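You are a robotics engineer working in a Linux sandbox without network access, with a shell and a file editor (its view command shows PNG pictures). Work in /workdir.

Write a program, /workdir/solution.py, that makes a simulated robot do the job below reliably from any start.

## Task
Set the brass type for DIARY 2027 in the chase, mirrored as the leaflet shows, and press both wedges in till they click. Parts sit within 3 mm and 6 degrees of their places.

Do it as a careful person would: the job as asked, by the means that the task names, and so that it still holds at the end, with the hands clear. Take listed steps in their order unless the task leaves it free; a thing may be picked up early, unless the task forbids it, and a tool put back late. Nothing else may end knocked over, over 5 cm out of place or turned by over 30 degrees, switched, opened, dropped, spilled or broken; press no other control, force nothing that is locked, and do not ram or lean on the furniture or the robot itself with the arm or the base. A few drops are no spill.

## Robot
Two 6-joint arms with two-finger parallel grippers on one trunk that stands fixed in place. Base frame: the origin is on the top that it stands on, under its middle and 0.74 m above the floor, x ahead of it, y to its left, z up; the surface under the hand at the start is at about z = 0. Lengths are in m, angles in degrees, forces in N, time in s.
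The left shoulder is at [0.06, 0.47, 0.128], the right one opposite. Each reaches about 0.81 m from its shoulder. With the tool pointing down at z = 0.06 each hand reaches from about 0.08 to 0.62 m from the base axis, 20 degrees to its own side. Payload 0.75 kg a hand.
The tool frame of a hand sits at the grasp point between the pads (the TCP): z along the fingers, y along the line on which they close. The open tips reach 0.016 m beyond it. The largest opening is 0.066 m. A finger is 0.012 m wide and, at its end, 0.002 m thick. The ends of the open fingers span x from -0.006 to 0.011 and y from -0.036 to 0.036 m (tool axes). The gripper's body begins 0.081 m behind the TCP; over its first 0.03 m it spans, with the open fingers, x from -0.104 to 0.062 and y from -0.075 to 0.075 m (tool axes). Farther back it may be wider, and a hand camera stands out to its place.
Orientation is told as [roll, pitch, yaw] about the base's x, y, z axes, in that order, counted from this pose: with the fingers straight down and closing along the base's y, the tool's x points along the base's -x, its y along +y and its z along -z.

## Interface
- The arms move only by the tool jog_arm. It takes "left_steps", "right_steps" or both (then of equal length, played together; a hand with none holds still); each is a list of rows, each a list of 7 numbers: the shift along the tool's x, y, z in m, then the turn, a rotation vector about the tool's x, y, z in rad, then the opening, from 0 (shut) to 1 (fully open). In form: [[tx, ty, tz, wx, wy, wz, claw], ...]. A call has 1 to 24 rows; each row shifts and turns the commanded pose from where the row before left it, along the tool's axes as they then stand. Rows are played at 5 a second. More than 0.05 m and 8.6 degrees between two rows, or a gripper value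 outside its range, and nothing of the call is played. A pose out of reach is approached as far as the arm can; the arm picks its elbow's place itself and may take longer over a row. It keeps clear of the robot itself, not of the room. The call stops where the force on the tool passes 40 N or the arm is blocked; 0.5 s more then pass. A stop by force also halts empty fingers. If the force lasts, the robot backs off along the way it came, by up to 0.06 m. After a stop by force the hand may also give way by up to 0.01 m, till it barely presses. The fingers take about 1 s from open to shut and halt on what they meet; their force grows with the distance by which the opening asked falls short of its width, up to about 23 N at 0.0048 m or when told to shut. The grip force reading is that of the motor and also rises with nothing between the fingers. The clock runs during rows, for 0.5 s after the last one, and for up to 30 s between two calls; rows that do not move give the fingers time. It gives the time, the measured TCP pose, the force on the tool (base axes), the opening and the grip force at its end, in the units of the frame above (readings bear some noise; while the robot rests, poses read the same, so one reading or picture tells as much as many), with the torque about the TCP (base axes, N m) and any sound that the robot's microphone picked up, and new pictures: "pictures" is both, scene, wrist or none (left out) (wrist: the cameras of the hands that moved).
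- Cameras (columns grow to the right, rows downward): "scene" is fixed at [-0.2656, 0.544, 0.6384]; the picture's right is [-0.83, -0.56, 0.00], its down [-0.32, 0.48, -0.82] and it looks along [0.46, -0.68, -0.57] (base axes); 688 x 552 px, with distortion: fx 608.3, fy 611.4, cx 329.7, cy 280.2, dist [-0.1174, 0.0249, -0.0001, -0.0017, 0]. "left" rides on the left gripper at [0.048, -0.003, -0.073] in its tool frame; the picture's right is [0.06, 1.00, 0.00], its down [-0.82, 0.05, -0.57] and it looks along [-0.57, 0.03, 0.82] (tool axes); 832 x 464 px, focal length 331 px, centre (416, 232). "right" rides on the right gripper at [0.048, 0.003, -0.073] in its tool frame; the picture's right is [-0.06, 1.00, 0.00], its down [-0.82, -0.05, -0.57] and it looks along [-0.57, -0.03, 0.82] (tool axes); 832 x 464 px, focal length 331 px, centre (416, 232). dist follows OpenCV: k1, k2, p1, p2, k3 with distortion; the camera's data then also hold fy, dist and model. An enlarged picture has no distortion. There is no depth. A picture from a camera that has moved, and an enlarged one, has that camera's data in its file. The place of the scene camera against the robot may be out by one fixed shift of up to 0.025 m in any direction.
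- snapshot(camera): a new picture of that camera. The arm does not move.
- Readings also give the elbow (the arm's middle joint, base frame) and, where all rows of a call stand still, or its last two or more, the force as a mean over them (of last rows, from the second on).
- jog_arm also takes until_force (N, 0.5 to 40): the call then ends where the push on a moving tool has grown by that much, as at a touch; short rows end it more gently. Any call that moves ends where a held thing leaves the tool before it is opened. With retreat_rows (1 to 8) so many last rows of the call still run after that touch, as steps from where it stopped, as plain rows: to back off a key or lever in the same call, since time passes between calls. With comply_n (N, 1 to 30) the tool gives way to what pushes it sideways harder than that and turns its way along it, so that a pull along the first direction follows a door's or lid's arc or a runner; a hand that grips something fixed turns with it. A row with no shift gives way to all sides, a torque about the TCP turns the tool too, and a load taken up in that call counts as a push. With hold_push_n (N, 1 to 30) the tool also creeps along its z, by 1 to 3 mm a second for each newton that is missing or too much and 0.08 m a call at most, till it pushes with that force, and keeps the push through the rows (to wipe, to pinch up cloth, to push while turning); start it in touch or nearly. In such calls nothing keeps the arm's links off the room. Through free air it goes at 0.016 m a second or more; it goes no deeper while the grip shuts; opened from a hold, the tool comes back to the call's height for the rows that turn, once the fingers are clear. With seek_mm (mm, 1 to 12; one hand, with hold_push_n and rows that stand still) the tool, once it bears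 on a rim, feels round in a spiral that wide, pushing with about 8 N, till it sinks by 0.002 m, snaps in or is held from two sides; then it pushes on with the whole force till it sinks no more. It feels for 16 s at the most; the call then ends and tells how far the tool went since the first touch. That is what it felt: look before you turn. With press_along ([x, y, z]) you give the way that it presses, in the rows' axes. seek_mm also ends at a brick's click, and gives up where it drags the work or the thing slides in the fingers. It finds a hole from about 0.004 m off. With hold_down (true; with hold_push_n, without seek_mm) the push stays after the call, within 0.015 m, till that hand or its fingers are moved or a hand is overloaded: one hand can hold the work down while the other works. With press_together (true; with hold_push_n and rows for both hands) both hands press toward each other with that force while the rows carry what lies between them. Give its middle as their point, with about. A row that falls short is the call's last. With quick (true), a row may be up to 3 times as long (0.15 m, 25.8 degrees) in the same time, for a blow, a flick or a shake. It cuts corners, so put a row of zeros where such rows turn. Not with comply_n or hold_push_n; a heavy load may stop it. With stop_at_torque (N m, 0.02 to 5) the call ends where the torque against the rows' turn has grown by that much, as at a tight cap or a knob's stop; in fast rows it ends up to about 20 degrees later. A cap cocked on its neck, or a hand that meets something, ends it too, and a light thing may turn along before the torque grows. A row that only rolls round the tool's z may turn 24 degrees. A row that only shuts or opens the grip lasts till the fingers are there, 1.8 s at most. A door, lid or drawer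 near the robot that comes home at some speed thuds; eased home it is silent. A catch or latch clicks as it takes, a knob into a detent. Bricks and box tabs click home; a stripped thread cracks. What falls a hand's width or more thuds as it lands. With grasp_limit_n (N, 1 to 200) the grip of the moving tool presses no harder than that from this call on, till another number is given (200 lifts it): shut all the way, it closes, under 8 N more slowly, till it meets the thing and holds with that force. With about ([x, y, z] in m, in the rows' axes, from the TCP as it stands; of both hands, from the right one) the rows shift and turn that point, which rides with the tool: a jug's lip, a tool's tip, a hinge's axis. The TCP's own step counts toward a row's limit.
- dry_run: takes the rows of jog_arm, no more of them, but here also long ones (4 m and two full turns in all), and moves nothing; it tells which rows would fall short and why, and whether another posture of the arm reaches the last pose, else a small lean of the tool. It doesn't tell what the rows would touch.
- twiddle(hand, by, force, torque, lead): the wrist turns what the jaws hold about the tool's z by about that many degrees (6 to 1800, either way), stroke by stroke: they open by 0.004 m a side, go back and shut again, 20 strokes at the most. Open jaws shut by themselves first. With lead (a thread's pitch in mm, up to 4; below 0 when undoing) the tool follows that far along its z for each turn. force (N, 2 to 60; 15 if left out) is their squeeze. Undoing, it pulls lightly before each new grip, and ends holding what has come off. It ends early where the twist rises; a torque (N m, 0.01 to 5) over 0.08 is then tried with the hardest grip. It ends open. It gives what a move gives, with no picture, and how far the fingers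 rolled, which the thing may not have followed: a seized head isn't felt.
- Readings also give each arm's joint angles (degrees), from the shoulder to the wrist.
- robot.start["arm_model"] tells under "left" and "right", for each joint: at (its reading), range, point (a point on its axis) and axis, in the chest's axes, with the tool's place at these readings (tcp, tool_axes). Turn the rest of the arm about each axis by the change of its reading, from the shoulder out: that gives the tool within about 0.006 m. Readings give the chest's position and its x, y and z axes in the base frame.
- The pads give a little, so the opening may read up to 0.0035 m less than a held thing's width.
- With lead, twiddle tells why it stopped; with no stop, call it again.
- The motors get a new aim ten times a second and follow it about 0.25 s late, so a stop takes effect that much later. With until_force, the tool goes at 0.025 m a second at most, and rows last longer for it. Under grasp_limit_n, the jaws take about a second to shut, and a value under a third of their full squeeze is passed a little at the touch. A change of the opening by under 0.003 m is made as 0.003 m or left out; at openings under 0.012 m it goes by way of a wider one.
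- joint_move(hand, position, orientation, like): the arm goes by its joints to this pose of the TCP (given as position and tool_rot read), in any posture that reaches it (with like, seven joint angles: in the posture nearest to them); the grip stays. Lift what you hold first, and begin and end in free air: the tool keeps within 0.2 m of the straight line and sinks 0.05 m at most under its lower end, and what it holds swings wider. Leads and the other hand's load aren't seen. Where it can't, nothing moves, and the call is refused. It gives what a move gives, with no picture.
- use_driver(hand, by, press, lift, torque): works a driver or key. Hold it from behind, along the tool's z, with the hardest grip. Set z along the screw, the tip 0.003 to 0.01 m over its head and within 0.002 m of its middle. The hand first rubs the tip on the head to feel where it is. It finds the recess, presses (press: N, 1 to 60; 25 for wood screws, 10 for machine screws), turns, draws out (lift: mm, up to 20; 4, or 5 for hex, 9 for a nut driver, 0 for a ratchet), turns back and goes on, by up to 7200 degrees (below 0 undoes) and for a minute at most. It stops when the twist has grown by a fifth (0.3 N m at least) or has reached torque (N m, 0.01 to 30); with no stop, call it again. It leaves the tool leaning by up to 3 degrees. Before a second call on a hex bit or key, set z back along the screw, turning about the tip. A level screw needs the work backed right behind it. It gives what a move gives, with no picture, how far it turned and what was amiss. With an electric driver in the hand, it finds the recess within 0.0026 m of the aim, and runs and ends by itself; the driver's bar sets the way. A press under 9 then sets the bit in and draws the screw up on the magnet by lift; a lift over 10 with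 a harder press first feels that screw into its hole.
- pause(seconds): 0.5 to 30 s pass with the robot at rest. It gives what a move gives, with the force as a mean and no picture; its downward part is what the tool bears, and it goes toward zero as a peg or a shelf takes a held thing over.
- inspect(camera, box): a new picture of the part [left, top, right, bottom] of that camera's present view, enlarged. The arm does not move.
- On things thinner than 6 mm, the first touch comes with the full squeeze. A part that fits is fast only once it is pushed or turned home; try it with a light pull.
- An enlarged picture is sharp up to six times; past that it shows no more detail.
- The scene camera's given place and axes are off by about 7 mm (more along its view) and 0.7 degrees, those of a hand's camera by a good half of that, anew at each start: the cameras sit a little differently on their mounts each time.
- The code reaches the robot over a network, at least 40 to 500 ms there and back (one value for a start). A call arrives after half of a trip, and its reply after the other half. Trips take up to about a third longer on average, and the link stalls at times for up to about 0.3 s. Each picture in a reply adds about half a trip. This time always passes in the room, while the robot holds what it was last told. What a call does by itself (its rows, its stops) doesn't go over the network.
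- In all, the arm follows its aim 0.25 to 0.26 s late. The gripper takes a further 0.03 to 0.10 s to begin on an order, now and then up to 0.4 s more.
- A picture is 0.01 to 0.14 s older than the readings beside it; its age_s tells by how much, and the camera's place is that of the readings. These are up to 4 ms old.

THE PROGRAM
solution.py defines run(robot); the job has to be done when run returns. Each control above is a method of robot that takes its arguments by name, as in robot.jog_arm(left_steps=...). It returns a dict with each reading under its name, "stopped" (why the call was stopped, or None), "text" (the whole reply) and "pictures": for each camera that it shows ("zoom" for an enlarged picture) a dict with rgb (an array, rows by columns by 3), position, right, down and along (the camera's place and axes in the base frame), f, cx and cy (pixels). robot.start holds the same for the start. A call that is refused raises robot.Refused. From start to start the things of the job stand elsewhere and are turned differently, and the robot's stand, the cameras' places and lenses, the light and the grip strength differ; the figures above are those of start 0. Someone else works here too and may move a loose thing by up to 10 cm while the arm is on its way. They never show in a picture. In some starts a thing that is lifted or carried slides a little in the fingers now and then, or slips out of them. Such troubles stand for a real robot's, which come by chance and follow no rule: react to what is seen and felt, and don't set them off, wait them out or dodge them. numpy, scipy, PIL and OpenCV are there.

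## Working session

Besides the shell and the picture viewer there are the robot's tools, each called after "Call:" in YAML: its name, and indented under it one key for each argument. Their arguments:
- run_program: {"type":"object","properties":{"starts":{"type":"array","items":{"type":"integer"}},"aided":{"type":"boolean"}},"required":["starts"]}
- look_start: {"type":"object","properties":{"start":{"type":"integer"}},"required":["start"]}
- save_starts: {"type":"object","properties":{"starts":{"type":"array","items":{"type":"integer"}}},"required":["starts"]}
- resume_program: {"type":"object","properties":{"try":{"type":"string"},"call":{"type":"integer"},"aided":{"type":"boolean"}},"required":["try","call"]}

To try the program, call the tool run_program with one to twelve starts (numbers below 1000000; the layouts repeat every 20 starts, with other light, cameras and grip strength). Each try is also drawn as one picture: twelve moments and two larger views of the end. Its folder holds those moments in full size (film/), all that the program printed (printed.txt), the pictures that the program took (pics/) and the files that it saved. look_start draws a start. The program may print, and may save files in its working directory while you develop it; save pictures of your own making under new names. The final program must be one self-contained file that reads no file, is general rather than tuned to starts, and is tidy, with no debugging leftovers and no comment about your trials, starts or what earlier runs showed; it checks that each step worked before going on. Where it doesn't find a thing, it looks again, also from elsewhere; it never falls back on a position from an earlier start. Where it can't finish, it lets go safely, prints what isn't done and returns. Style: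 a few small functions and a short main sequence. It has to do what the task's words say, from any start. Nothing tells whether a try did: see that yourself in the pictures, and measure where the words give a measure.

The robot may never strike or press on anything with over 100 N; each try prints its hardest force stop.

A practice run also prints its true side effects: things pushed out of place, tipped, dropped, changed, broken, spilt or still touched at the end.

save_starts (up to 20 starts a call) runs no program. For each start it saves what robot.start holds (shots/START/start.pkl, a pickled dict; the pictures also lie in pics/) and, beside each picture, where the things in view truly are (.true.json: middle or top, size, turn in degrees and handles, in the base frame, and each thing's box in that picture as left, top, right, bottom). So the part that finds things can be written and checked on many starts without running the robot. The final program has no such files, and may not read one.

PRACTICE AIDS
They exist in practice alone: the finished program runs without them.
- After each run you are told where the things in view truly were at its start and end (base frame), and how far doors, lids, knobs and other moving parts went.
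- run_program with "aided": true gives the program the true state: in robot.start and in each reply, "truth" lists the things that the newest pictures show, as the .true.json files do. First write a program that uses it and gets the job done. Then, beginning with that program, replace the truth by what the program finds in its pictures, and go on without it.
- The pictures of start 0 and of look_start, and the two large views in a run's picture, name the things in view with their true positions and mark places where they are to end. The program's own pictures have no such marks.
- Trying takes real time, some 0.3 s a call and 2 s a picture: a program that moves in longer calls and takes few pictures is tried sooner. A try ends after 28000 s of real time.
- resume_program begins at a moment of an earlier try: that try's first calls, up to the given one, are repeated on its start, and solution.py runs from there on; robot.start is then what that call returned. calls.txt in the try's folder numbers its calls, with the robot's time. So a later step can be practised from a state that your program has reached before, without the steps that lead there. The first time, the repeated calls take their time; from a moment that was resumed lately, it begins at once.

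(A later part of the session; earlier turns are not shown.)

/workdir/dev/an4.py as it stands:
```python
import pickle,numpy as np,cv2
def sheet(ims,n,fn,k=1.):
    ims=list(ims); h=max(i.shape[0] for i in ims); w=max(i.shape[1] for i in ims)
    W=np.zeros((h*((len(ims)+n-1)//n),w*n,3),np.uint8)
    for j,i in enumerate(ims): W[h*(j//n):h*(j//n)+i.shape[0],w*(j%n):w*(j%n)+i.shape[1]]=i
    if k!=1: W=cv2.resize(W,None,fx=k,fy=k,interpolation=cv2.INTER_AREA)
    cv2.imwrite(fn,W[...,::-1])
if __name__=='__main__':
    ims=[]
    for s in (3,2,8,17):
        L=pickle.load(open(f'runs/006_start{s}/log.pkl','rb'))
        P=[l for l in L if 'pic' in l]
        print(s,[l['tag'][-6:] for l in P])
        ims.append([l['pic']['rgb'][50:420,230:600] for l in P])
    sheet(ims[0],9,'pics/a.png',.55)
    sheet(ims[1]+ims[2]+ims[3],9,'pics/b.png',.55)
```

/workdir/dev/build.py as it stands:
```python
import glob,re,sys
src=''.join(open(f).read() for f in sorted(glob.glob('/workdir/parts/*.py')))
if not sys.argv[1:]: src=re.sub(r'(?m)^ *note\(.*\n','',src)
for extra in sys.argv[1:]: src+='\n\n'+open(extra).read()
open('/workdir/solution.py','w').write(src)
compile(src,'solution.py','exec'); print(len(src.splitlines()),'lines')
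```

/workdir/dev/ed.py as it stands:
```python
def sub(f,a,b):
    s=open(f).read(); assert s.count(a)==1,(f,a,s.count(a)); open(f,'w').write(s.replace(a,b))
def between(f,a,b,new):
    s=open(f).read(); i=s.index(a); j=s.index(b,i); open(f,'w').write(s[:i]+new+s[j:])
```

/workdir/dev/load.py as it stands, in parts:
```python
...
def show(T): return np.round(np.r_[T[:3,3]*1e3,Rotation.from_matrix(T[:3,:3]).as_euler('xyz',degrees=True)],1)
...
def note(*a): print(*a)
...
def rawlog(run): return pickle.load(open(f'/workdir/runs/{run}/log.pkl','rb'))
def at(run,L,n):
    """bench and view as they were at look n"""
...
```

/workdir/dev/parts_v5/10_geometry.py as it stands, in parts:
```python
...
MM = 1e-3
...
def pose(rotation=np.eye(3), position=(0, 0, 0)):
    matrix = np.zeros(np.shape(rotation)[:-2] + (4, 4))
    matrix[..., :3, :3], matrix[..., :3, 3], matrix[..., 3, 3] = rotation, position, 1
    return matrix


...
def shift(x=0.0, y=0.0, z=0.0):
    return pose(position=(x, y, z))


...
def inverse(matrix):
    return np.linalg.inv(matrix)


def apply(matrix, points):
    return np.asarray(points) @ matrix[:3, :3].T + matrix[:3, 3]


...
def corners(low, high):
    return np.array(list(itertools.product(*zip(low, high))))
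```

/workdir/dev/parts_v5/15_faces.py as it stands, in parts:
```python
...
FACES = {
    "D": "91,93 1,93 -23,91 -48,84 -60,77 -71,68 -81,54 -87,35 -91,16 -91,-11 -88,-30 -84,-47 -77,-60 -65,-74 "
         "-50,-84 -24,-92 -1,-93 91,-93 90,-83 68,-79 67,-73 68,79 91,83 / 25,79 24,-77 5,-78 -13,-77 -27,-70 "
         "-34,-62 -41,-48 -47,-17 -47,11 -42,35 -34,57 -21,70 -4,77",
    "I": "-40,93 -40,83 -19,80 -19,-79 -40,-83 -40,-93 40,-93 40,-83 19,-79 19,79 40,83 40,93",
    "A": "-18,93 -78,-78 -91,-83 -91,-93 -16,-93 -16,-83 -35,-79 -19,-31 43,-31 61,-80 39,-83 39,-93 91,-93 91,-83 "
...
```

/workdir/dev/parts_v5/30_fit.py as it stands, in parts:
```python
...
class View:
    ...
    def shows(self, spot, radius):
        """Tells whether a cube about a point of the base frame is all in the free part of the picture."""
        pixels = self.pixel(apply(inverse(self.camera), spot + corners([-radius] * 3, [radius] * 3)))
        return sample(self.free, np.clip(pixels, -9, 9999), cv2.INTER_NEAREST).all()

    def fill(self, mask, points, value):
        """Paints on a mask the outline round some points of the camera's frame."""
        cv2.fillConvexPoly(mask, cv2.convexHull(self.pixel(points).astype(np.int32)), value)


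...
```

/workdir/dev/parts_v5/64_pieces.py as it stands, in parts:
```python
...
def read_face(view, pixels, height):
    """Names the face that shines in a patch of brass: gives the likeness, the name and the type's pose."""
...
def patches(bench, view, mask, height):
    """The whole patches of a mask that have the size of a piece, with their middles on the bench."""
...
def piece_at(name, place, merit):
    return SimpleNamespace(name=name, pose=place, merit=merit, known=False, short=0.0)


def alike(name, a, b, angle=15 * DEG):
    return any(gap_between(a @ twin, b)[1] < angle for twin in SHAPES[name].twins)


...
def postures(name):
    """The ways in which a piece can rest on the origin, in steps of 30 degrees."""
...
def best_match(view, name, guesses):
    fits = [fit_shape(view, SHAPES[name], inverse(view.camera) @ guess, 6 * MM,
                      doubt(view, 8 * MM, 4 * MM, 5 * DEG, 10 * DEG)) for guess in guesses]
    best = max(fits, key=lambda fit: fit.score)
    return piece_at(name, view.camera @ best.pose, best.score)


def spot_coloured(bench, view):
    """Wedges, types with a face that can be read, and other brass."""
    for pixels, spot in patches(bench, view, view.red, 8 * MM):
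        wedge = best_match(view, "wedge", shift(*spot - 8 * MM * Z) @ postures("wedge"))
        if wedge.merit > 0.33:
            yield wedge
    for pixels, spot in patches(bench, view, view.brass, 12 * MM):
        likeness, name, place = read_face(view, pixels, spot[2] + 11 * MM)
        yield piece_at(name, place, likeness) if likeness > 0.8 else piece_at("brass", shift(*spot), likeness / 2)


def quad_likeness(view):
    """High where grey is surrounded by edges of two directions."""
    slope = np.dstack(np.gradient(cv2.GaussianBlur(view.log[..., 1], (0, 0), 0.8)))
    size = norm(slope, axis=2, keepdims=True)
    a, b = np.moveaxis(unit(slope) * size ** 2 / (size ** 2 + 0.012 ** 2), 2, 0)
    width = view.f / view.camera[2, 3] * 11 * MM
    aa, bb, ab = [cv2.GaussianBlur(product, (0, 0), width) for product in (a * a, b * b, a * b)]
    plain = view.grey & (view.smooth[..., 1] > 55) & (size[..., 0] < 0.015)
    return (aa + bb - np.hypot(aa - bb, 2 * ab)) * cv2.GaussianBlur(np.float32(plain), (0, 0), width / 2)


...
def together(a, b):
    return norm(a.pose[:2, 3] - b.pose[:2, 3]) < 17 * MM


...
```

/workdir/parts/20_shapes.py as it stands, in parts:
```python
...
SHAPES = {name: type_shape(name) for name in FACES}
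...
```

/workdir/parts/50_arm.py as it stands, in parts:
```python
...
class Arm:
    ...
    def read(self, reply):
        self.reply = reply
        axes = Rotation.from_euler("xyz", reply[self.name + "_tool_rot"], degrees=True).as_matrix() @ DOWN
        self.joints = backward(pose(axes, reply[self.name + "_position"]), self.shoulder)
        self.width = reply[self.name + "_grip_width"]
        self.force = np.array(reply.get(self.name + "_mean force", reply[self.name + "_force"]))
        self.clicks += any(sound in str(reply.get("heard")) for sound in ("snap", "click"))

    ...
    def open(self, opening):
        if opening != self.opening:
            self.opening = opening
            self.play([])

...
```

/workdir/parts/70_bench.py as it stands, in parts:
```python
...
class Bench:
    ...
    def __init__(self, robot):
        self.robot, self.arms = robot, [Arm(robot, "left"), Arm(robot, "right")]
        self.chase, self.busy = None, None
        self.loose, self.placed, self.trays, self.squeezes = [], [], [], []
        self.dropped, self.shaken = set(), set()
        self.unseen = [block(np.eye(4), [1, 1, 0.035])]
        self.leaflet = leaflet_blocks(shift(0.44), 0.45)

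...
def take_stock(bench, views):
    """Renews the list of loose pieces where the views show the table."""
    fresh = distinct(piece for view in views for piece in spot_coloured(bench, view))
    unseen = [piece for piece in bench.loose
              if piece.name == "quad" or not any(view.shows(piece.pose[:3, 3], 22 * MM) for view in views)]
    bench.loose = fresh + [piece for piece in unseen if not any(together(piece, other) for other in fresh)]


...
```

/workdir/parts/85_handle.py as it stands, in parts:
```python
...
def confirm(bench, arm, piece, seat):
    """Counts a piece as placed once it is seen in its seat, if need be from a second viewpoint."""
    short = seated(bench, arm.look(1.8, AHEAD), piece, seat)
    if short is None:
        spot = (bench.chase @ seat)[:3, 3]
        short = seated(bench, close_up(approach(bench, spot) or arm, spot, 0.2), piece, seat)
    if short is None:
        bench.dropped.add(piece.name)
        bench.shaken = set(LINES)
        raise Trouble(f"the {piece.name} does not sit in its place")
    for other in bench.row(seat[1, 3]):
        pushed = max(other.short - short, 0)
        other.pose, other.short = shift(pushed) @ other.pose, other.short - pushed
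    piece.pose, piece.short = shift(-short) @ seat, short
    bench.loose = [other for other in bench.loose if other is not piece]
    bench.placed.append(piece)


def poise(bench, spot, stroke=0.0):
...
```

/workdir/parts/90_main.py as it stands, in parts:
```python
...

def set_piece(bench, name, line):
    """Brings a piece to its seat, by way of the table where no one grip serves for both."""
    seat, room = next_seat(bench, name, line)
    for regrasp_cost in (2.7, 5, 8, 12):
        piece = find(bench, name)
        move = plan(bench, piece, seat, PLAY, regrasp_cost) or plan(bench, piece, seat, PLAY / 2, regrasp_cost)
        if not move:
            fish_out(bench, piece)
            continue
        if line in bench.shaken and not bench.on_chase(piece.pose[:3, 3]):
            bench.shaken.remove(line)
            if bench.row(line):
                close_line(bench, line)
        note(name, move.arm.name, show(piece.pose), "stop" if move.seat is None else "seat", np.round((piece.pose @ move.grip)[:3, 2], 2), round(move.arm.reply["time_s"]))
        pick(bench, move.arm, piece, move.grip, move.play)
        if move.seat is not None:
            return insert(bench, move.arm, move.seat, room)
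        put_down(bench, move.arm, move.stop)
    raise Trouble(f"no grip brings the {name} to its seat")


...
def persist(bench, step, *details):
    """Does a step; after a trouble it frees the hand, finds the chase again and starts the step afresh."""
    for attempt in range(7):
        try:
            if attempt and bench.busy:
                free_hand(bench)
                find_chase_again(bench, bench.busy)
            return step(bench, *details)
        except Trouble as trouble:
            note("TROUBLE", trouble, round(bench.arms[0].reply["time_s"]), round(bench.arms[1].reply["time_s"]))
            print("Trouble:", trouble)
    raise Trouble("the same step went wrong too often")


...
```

View /workdir/pics/a.png

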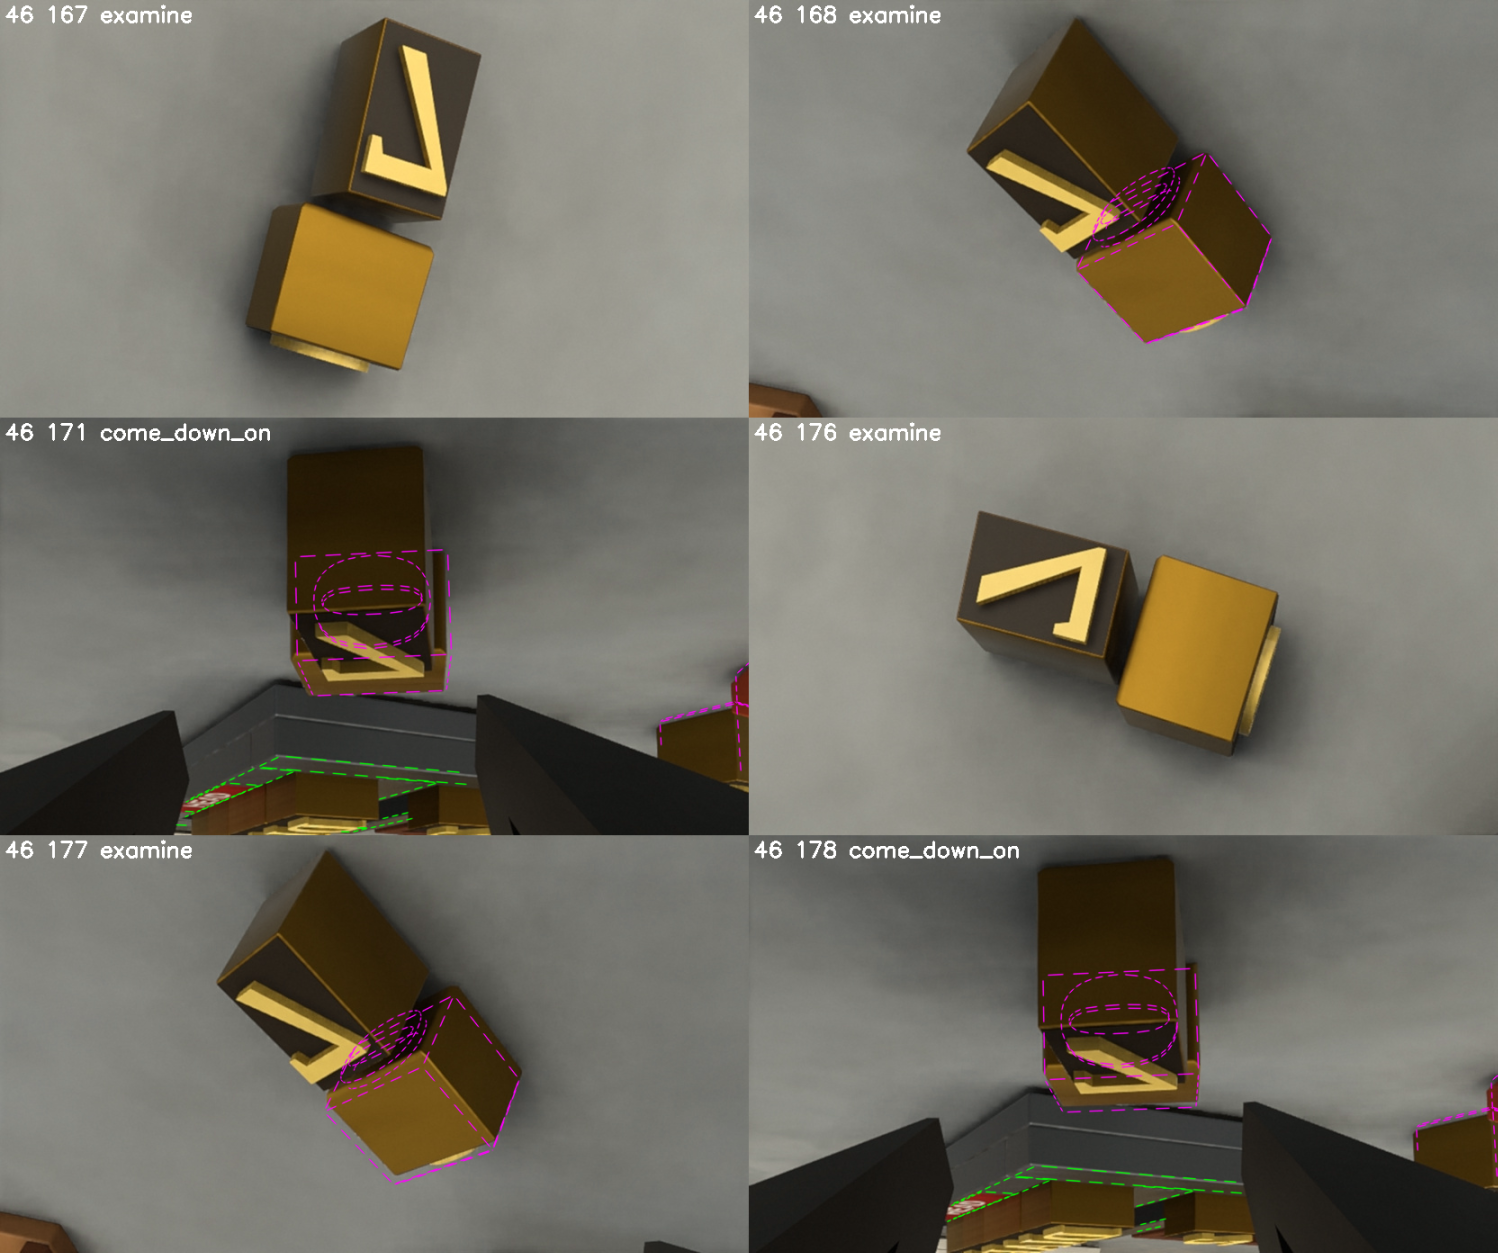

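```bash
cd /workdir && cp -r parts dev/parts_v6 && cat > /tmp/e5.py <<'EOF'
exec(open('/workdir/dev/ed.py').read())
f='parts/64_pieces.py'
between(f,'def spot_coloured','def quad_likeness','''def spot_wedges(bench, view):
    wedges = [best_match(view, "wedge", shift(*spot - 8 * MM * Z) @ postures("wedge"))
              for _, spot in patches(bench, view, view.red, 8 * MM)]
    return [wedge for wedge in wedges if wedge.merit > 0.33]


def read_patches(bench, view, mask):
    for pixels, spot in patches(bench, view, mask, 12 * MM):
        likeness, name, place = read_face(view, pixels, spot[2] + 11 * MM)
        yield piece_at(name, place, likeness) if likeness > 0.8 else piece_at("brass", shift(*spot), likeness / 2)


def spot_types(bench, view):
    """Types by name, and other brass. Two that touch make one patch, so a listed type is looked for in it first."""
    named = [piece for piece in read_patches(bench, view, view.brass) if piece.name in FACES]
    rest, stayed = np.uint8(view.brass), []
    for piece in bench.loose:
        if (piece.name in FACES and piece.pose[2, 2] > 0.9 and view.shows(piece.pose[:3, 3], 15 * MM)
                and not any(together(piece, other) for other in named)):
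            found, half = best_match(view, piece.name, [piece.pose]), SHAPES[piece.name].half + 1.5 * MM
            note("   stayed", view.number, piece.name, round(found.merit, 2))
            if found.merit > 0.36:
                view.fill(rest, apply(inverse(view.camera) @ found.pose, corners(-half, half)), 0)
                stayed.append(piece_at(piece.name, found.pose, 0.8))
    return stayed + list(read_patches(bench, view, rest))


''')
f='parts/70_bench.py'
sub(f,"for piece in spot_coloured(bench, view))","for piece in spot_wedges(bench, view) + spot_types(bench, view))")
EOF
python /tmp/e5.py; cat > dev/t47.py <<'EOF'
exec(open('/workdir/dev/load.py').read())
run='026_start46'; L=rawlog(run)
print([(i,l['tag']) for i,l in enumerate(L[150:170],150)])
b0,a,v=at(run,L,150); print([(p.name,show(p.pose)[[0,1,5]]) for p in b0.loose])
for n in list(range(153,169))+[175,176,177]:
    b,a,v=at(run,L,n); b.loose=b0.loose; b.dropped={'0'}
    print(n,[(p.name,round(p.merit,2),show(p.pose)[:2]) for p in spot_types(b,v) if norm(p.pose[:2,3]-[.22,-.035])<.04])
EOF
python dev/t47.py
```

```text
[(150, 'overview'), (151, 'odd_spot'), (152, 'odd_spot'), (153, 'find'), (154, 'survey'), (155, 'survey'), (156, 'survey'), (157, 'survey'), (158, 'survey'), (159, 'survey'), (160, 'survey'), (161, 'survey'), (162, 'survey'), (163, 'survey'), (164, 'survey'), (165, 'survey'), (166, 'find'), (167, 'close_up'), (168, 'close_up'), (169, 'poise')]
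[('2', array([248.3, 114.2,  90. ])), ('7', array([207.4, -45.1, -50. ])), ('wedge', array([365.5, -91.6,  73.7])), ('E', array([400.1, 232.1, -90. ])), ('P', array([335.1, 339.7, -90. ])), ('6', array([ 367.6, -201.2,  -90. ])), ('wedge', array([205.2,  84.9, 168. ])), ('quad', array([ 442.2, -317.6,   35.6])), ('0', array([295.6,  14.6,   0. ]))]
   stayed 153 0 0.1
153 []
154 []
155 []
156 []
157 []
158 []
159 []
160 []
   stayed 161 7 0.5
161 [('7', 0.8, array([208.9, -46. ])), ('brass', np.float32(0.27), array([230.4, -29. ]))]
   stayed 162 7 0.49
162 [('7', 0.8, array([208.6, -45.1])), ('brass', np.float32(0.25), array([230.9, -27.8]))]
163 []
164 []
165 []
   stayed 166 7 0.57
166 [('7', 0.8, array([208. , -45.1])), ('brass', np.float32(0.31), array([228.1, -27.2]))]
167 [('brass', np.float32(0.15), array([216.2, -36.2]))]
168 [('brass', np.float32(0.3), array([216.3, -35.8]))]
   stayed 175 7 0.56
175 [('7', 0.8, array([207.8, -44.5])), ('brass', np.float32(0.31), array([228.3, -27. ]))]
   stayed 176 7 0.48
176 [('7', 0.8, array([208.1, -44.4])), ('brass', np.float32(0.31), array([228.3, -26.8]))]
177 [('brass', np.float32(0.3), array([216.1, -35.6]))]
```

```bash
cd /workdir && cat > dev/t48.py <<'EOF'
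exec(open('/workdir/dev/load.py').read())
rows=[]
def note(*a): rows.append(a[1:])
for run in sys.argv[1:]:
    L=rawlog(run); rows.clear()
    for n,l in enumerate(L):
        if l['tag'] in('find','survey') and l['loose']:
            b,a,v=at(run,L,n); spot_types(b,v)
    print(run,' '.join(f'{n}:{m}:{s}' for n,m,s in rows),flush=True)
EOF
ls runs | grep -E "^02[16]" | xargs -P 2 -n 9 python dev/t48.py | cut -c1-420
```

```text
021_start70 64:R:0.03
021_start80 
021_start81 69:Y:0.0
026_start46 53:I:0.05 95:Y:0.08 125:2:0.08 153:0:0.1 161:7:0.5 162:7:0.49
026_start69 38:D:0.07 97:2:0.25 114:0:0.13 178:7:0.11
021_start56 78:2:0.07 113:0:0.11
021_start57 
021_start62 
026_start70 36:D:0.09 63:I:0.14 93:A:0.11 127:Y:0.2 149:2:0.06 155:2:0.08 205:2:0.11 230:7:0.05 249:7:0.15
021_start63 
026_start71 38:D:0.02 113:2:0.04 137:0:0.06
021_start64 
021_start65 
021_start66 69:A:0.01
026_start74 40:D:0.12 139:Y:0.01 162:Y:0.09 190:2:0.03 243:2:0.04
026_start75 63:R:0.12 84:Y:0.03 99:Y:0.0 141:0:0.04
021_start67 103:2:0.03
021_start68 61:P:0.56
```

```bash
cd /workdir && cat > /tmp/e6.py <<'EOF'
exec(open('/workdir/dev/ed.py').read())
f='parts/90_main.py'
sub(f,'''        if not move:
            fish_out''','''        if not move or keeps_failing(bench, piece):
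            fish_out''')
sub(f,'''def set_piece(''','''def keeps_failing(bench, piece):
    """Counts the attempts at a piece in one pose; at every third it had better be moved first."""
    earlier = sum(together(piece, other) and alike(piece.name, piece.pose, other.pose) for other in bench.tackled)
    bench.tackled.append(piece_at(piece.name, piece.pose, 0))
    return earlier % 3 == 2


def set_piece(''')
sub(f,'''        except Trouble as trouble:''','''        except (Trouble, ValueError) as trouble:''')
f='parts/70_bench.py'
sub(f,"        self.dropped, self.shaken = set(), set()\n","        self.dropped, self.shaken, self.tackled = set(), set(), []\n")
f='parts/85_handle.py'
sub(f,'''    bench.placed.append(piece)
''','''    bench.placed.append(piece)
    bench.tackled.clear()
''')
EOF
python /tmp/e6.py; for s in 69 74; do echo == $s; grep -v -E "^   (held|chase|error|lower|home|press|TEXT|odd|examine)" runs/026_start$s/notes.txt | grep -B4 -A6 -E "can't be|not seen between|other way" | cut -c1-150; done
```

```text
== 69
   placed 140 0 0.59 [ 0.3  0.1  0.2 -0.1 -0.1  0.1]
2 right [ 225.5 -170.6   13.6  -90.1   -0.1   84.4] stop [ 0.71 -0.07 -0.71] 987
   hover 145 0.2 [-0.1 -0.1 -1.1 -0.2  0.1  0. ]
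   gripped 0.0167 [-0.   0.   0.8 -0.   0.   0. ]
TROUBLE the 2 is not seen between the fingers 666 1010
   closed -0.023 79 [-0.7  0.3  0.1  0.  -0.2  0.1] [ 1.61  5.13 -0.37]
2 right [ 225.3 -171.5   13.    90.1   -0.2  -96.3] stop [ 0.76 -0.09 -0.64] 1085
   hover 156 0.44 [ 0.4  0.3 -0.3 -0.1  0.1  0.7]
   gripped 0.0167 [-0.3  0.   0.5 -0.  -0.   0. ]
2 right [ 224.  -134.6   11.1   -0.1   -0.3 -119.7] seat [-0. -0. -1.] 1127
   hover 163 0.49 [ 0.2 -0.4  0.4 -0.1 -0.1 -0.1]
--
   gripped 0.0229 [0.  0.  0.2 0.  0.  0. ]
quad left [149.7 -36.    8.   -0.   -0.  150.2] seat [-0.  0. -1.] 1558
   hover 252 0.34 [ 0.2  0.1  1.2 -0.1 -0.   0. ]
   gripped 0.0229 [ 0.9  0.  -0.3  0.   0.   0. ]
TROUBLE the quad's width shows that it lies the other way round 1712 1691
quad left [ 149.7  -35.5    9.3   -0.3    0.  -119.4] seat [-0.  0. -1.] 1726
   hover 254 0.43 [ 0.5  0.3 -2.1 -0.3 -0.1  0.5]
   gripped 0.0242 [-0.2  0.   0.9  0.   0.   0. ]
   placed 263 quad 0.69 [-0.2 -0.2 -0.8  2.3  2.1 -0.2]
   closed 0.023 21 [ 1.5  1.   0.5  0.2 -0.3  0.1] [-2.69  6.82  0.59]
wedge right [ 437.6 -196.7    6.3 -144.5   89.9 -169.1] stop [-0. -0. -1.] 1814
== 74
   fished D [ -7.9  46.5  24.1 179.9   0.  180. ] 0.054 0.0226 [ 1.1 -1.  -2.5 -0.2  0.1  0.3]
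D right [124.  -84.6  13.2 -90.3   0.5 176.3] stop [ 0.01  0.   -1.  ] 400
   hover 44 0.4 [-1.3  0.7  0.8 -0.3  0.2  1.2]
   gripped 0.0202 [ 0.  -0.   0.2  0.   0.   0. ]
TROUBLE the D can't be found 647 639
D right [223.4 -58.3  14.6 -89.7   0.3  89.9] stop [ 0.7  -0.   -0.71] 689
   hover 94 0.35 [-0.6 -1.1 -1.1 -0.2 -0.7  0.7]
   gripped 0.0203 [ 0.6  0.  -0.6 -0.   0.   0. ]
D right [225.2 -60.   11.1   0.    0.  -59. ] seat [ 0.  0. -1.] 743
   hover 101 0.51 [ 0.6 -0.4  0.6  0.   0.1 -0. ]
   gripped 0.0246 [-0.6 -0.   0.4  0.   0.   0. ]
--
   fished 2 [ 25.1 -19.7  14.1 180.    0.   90. ] 0.04 0.0166 [-1.5  1.  -0.2 -0.2  0.   0.2]
2 right [111.3 -85.8  12.7 -90.    0.   92.6] stop [-0. -0. -1.] 1406
   hover 192 0.23 [ 0.8  1.1 -0.6 -0.1 -0.2  0.8]
   gripped 0.0166 [ 0.5 -0.  -0.8  0.   0.   0. ]
TROUBLE the 2 is not seen between the fingers 1097 1437
2 right [ 565.6 -296.    13.6    0.3    0.   -58.5] seat [ 0.  0. -1.] 1472
   hover 200 0.43 [ 0.8 -0.6  0.5 -0.1  0.4 -0.2]
   gripped 0.0245 [-0.4  0.   0.9  0.   0.   0. ]
   placed 206 2 0.45 [-0.5  0.1  0.6  0.   0.1  0.1]
0 right [ 417.6 -125.3   12.    -0.5    0.3  133.5] seat [ 0.01  0.   -1.  ] 1521
   hover 209 0.48 [ 0.6 -0.4  0.7 -0.1  1.1 -0.1]
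```

```bash
cd /workdir && python dev/build.py dev/logging.inc
```

```text
2018 lines
```

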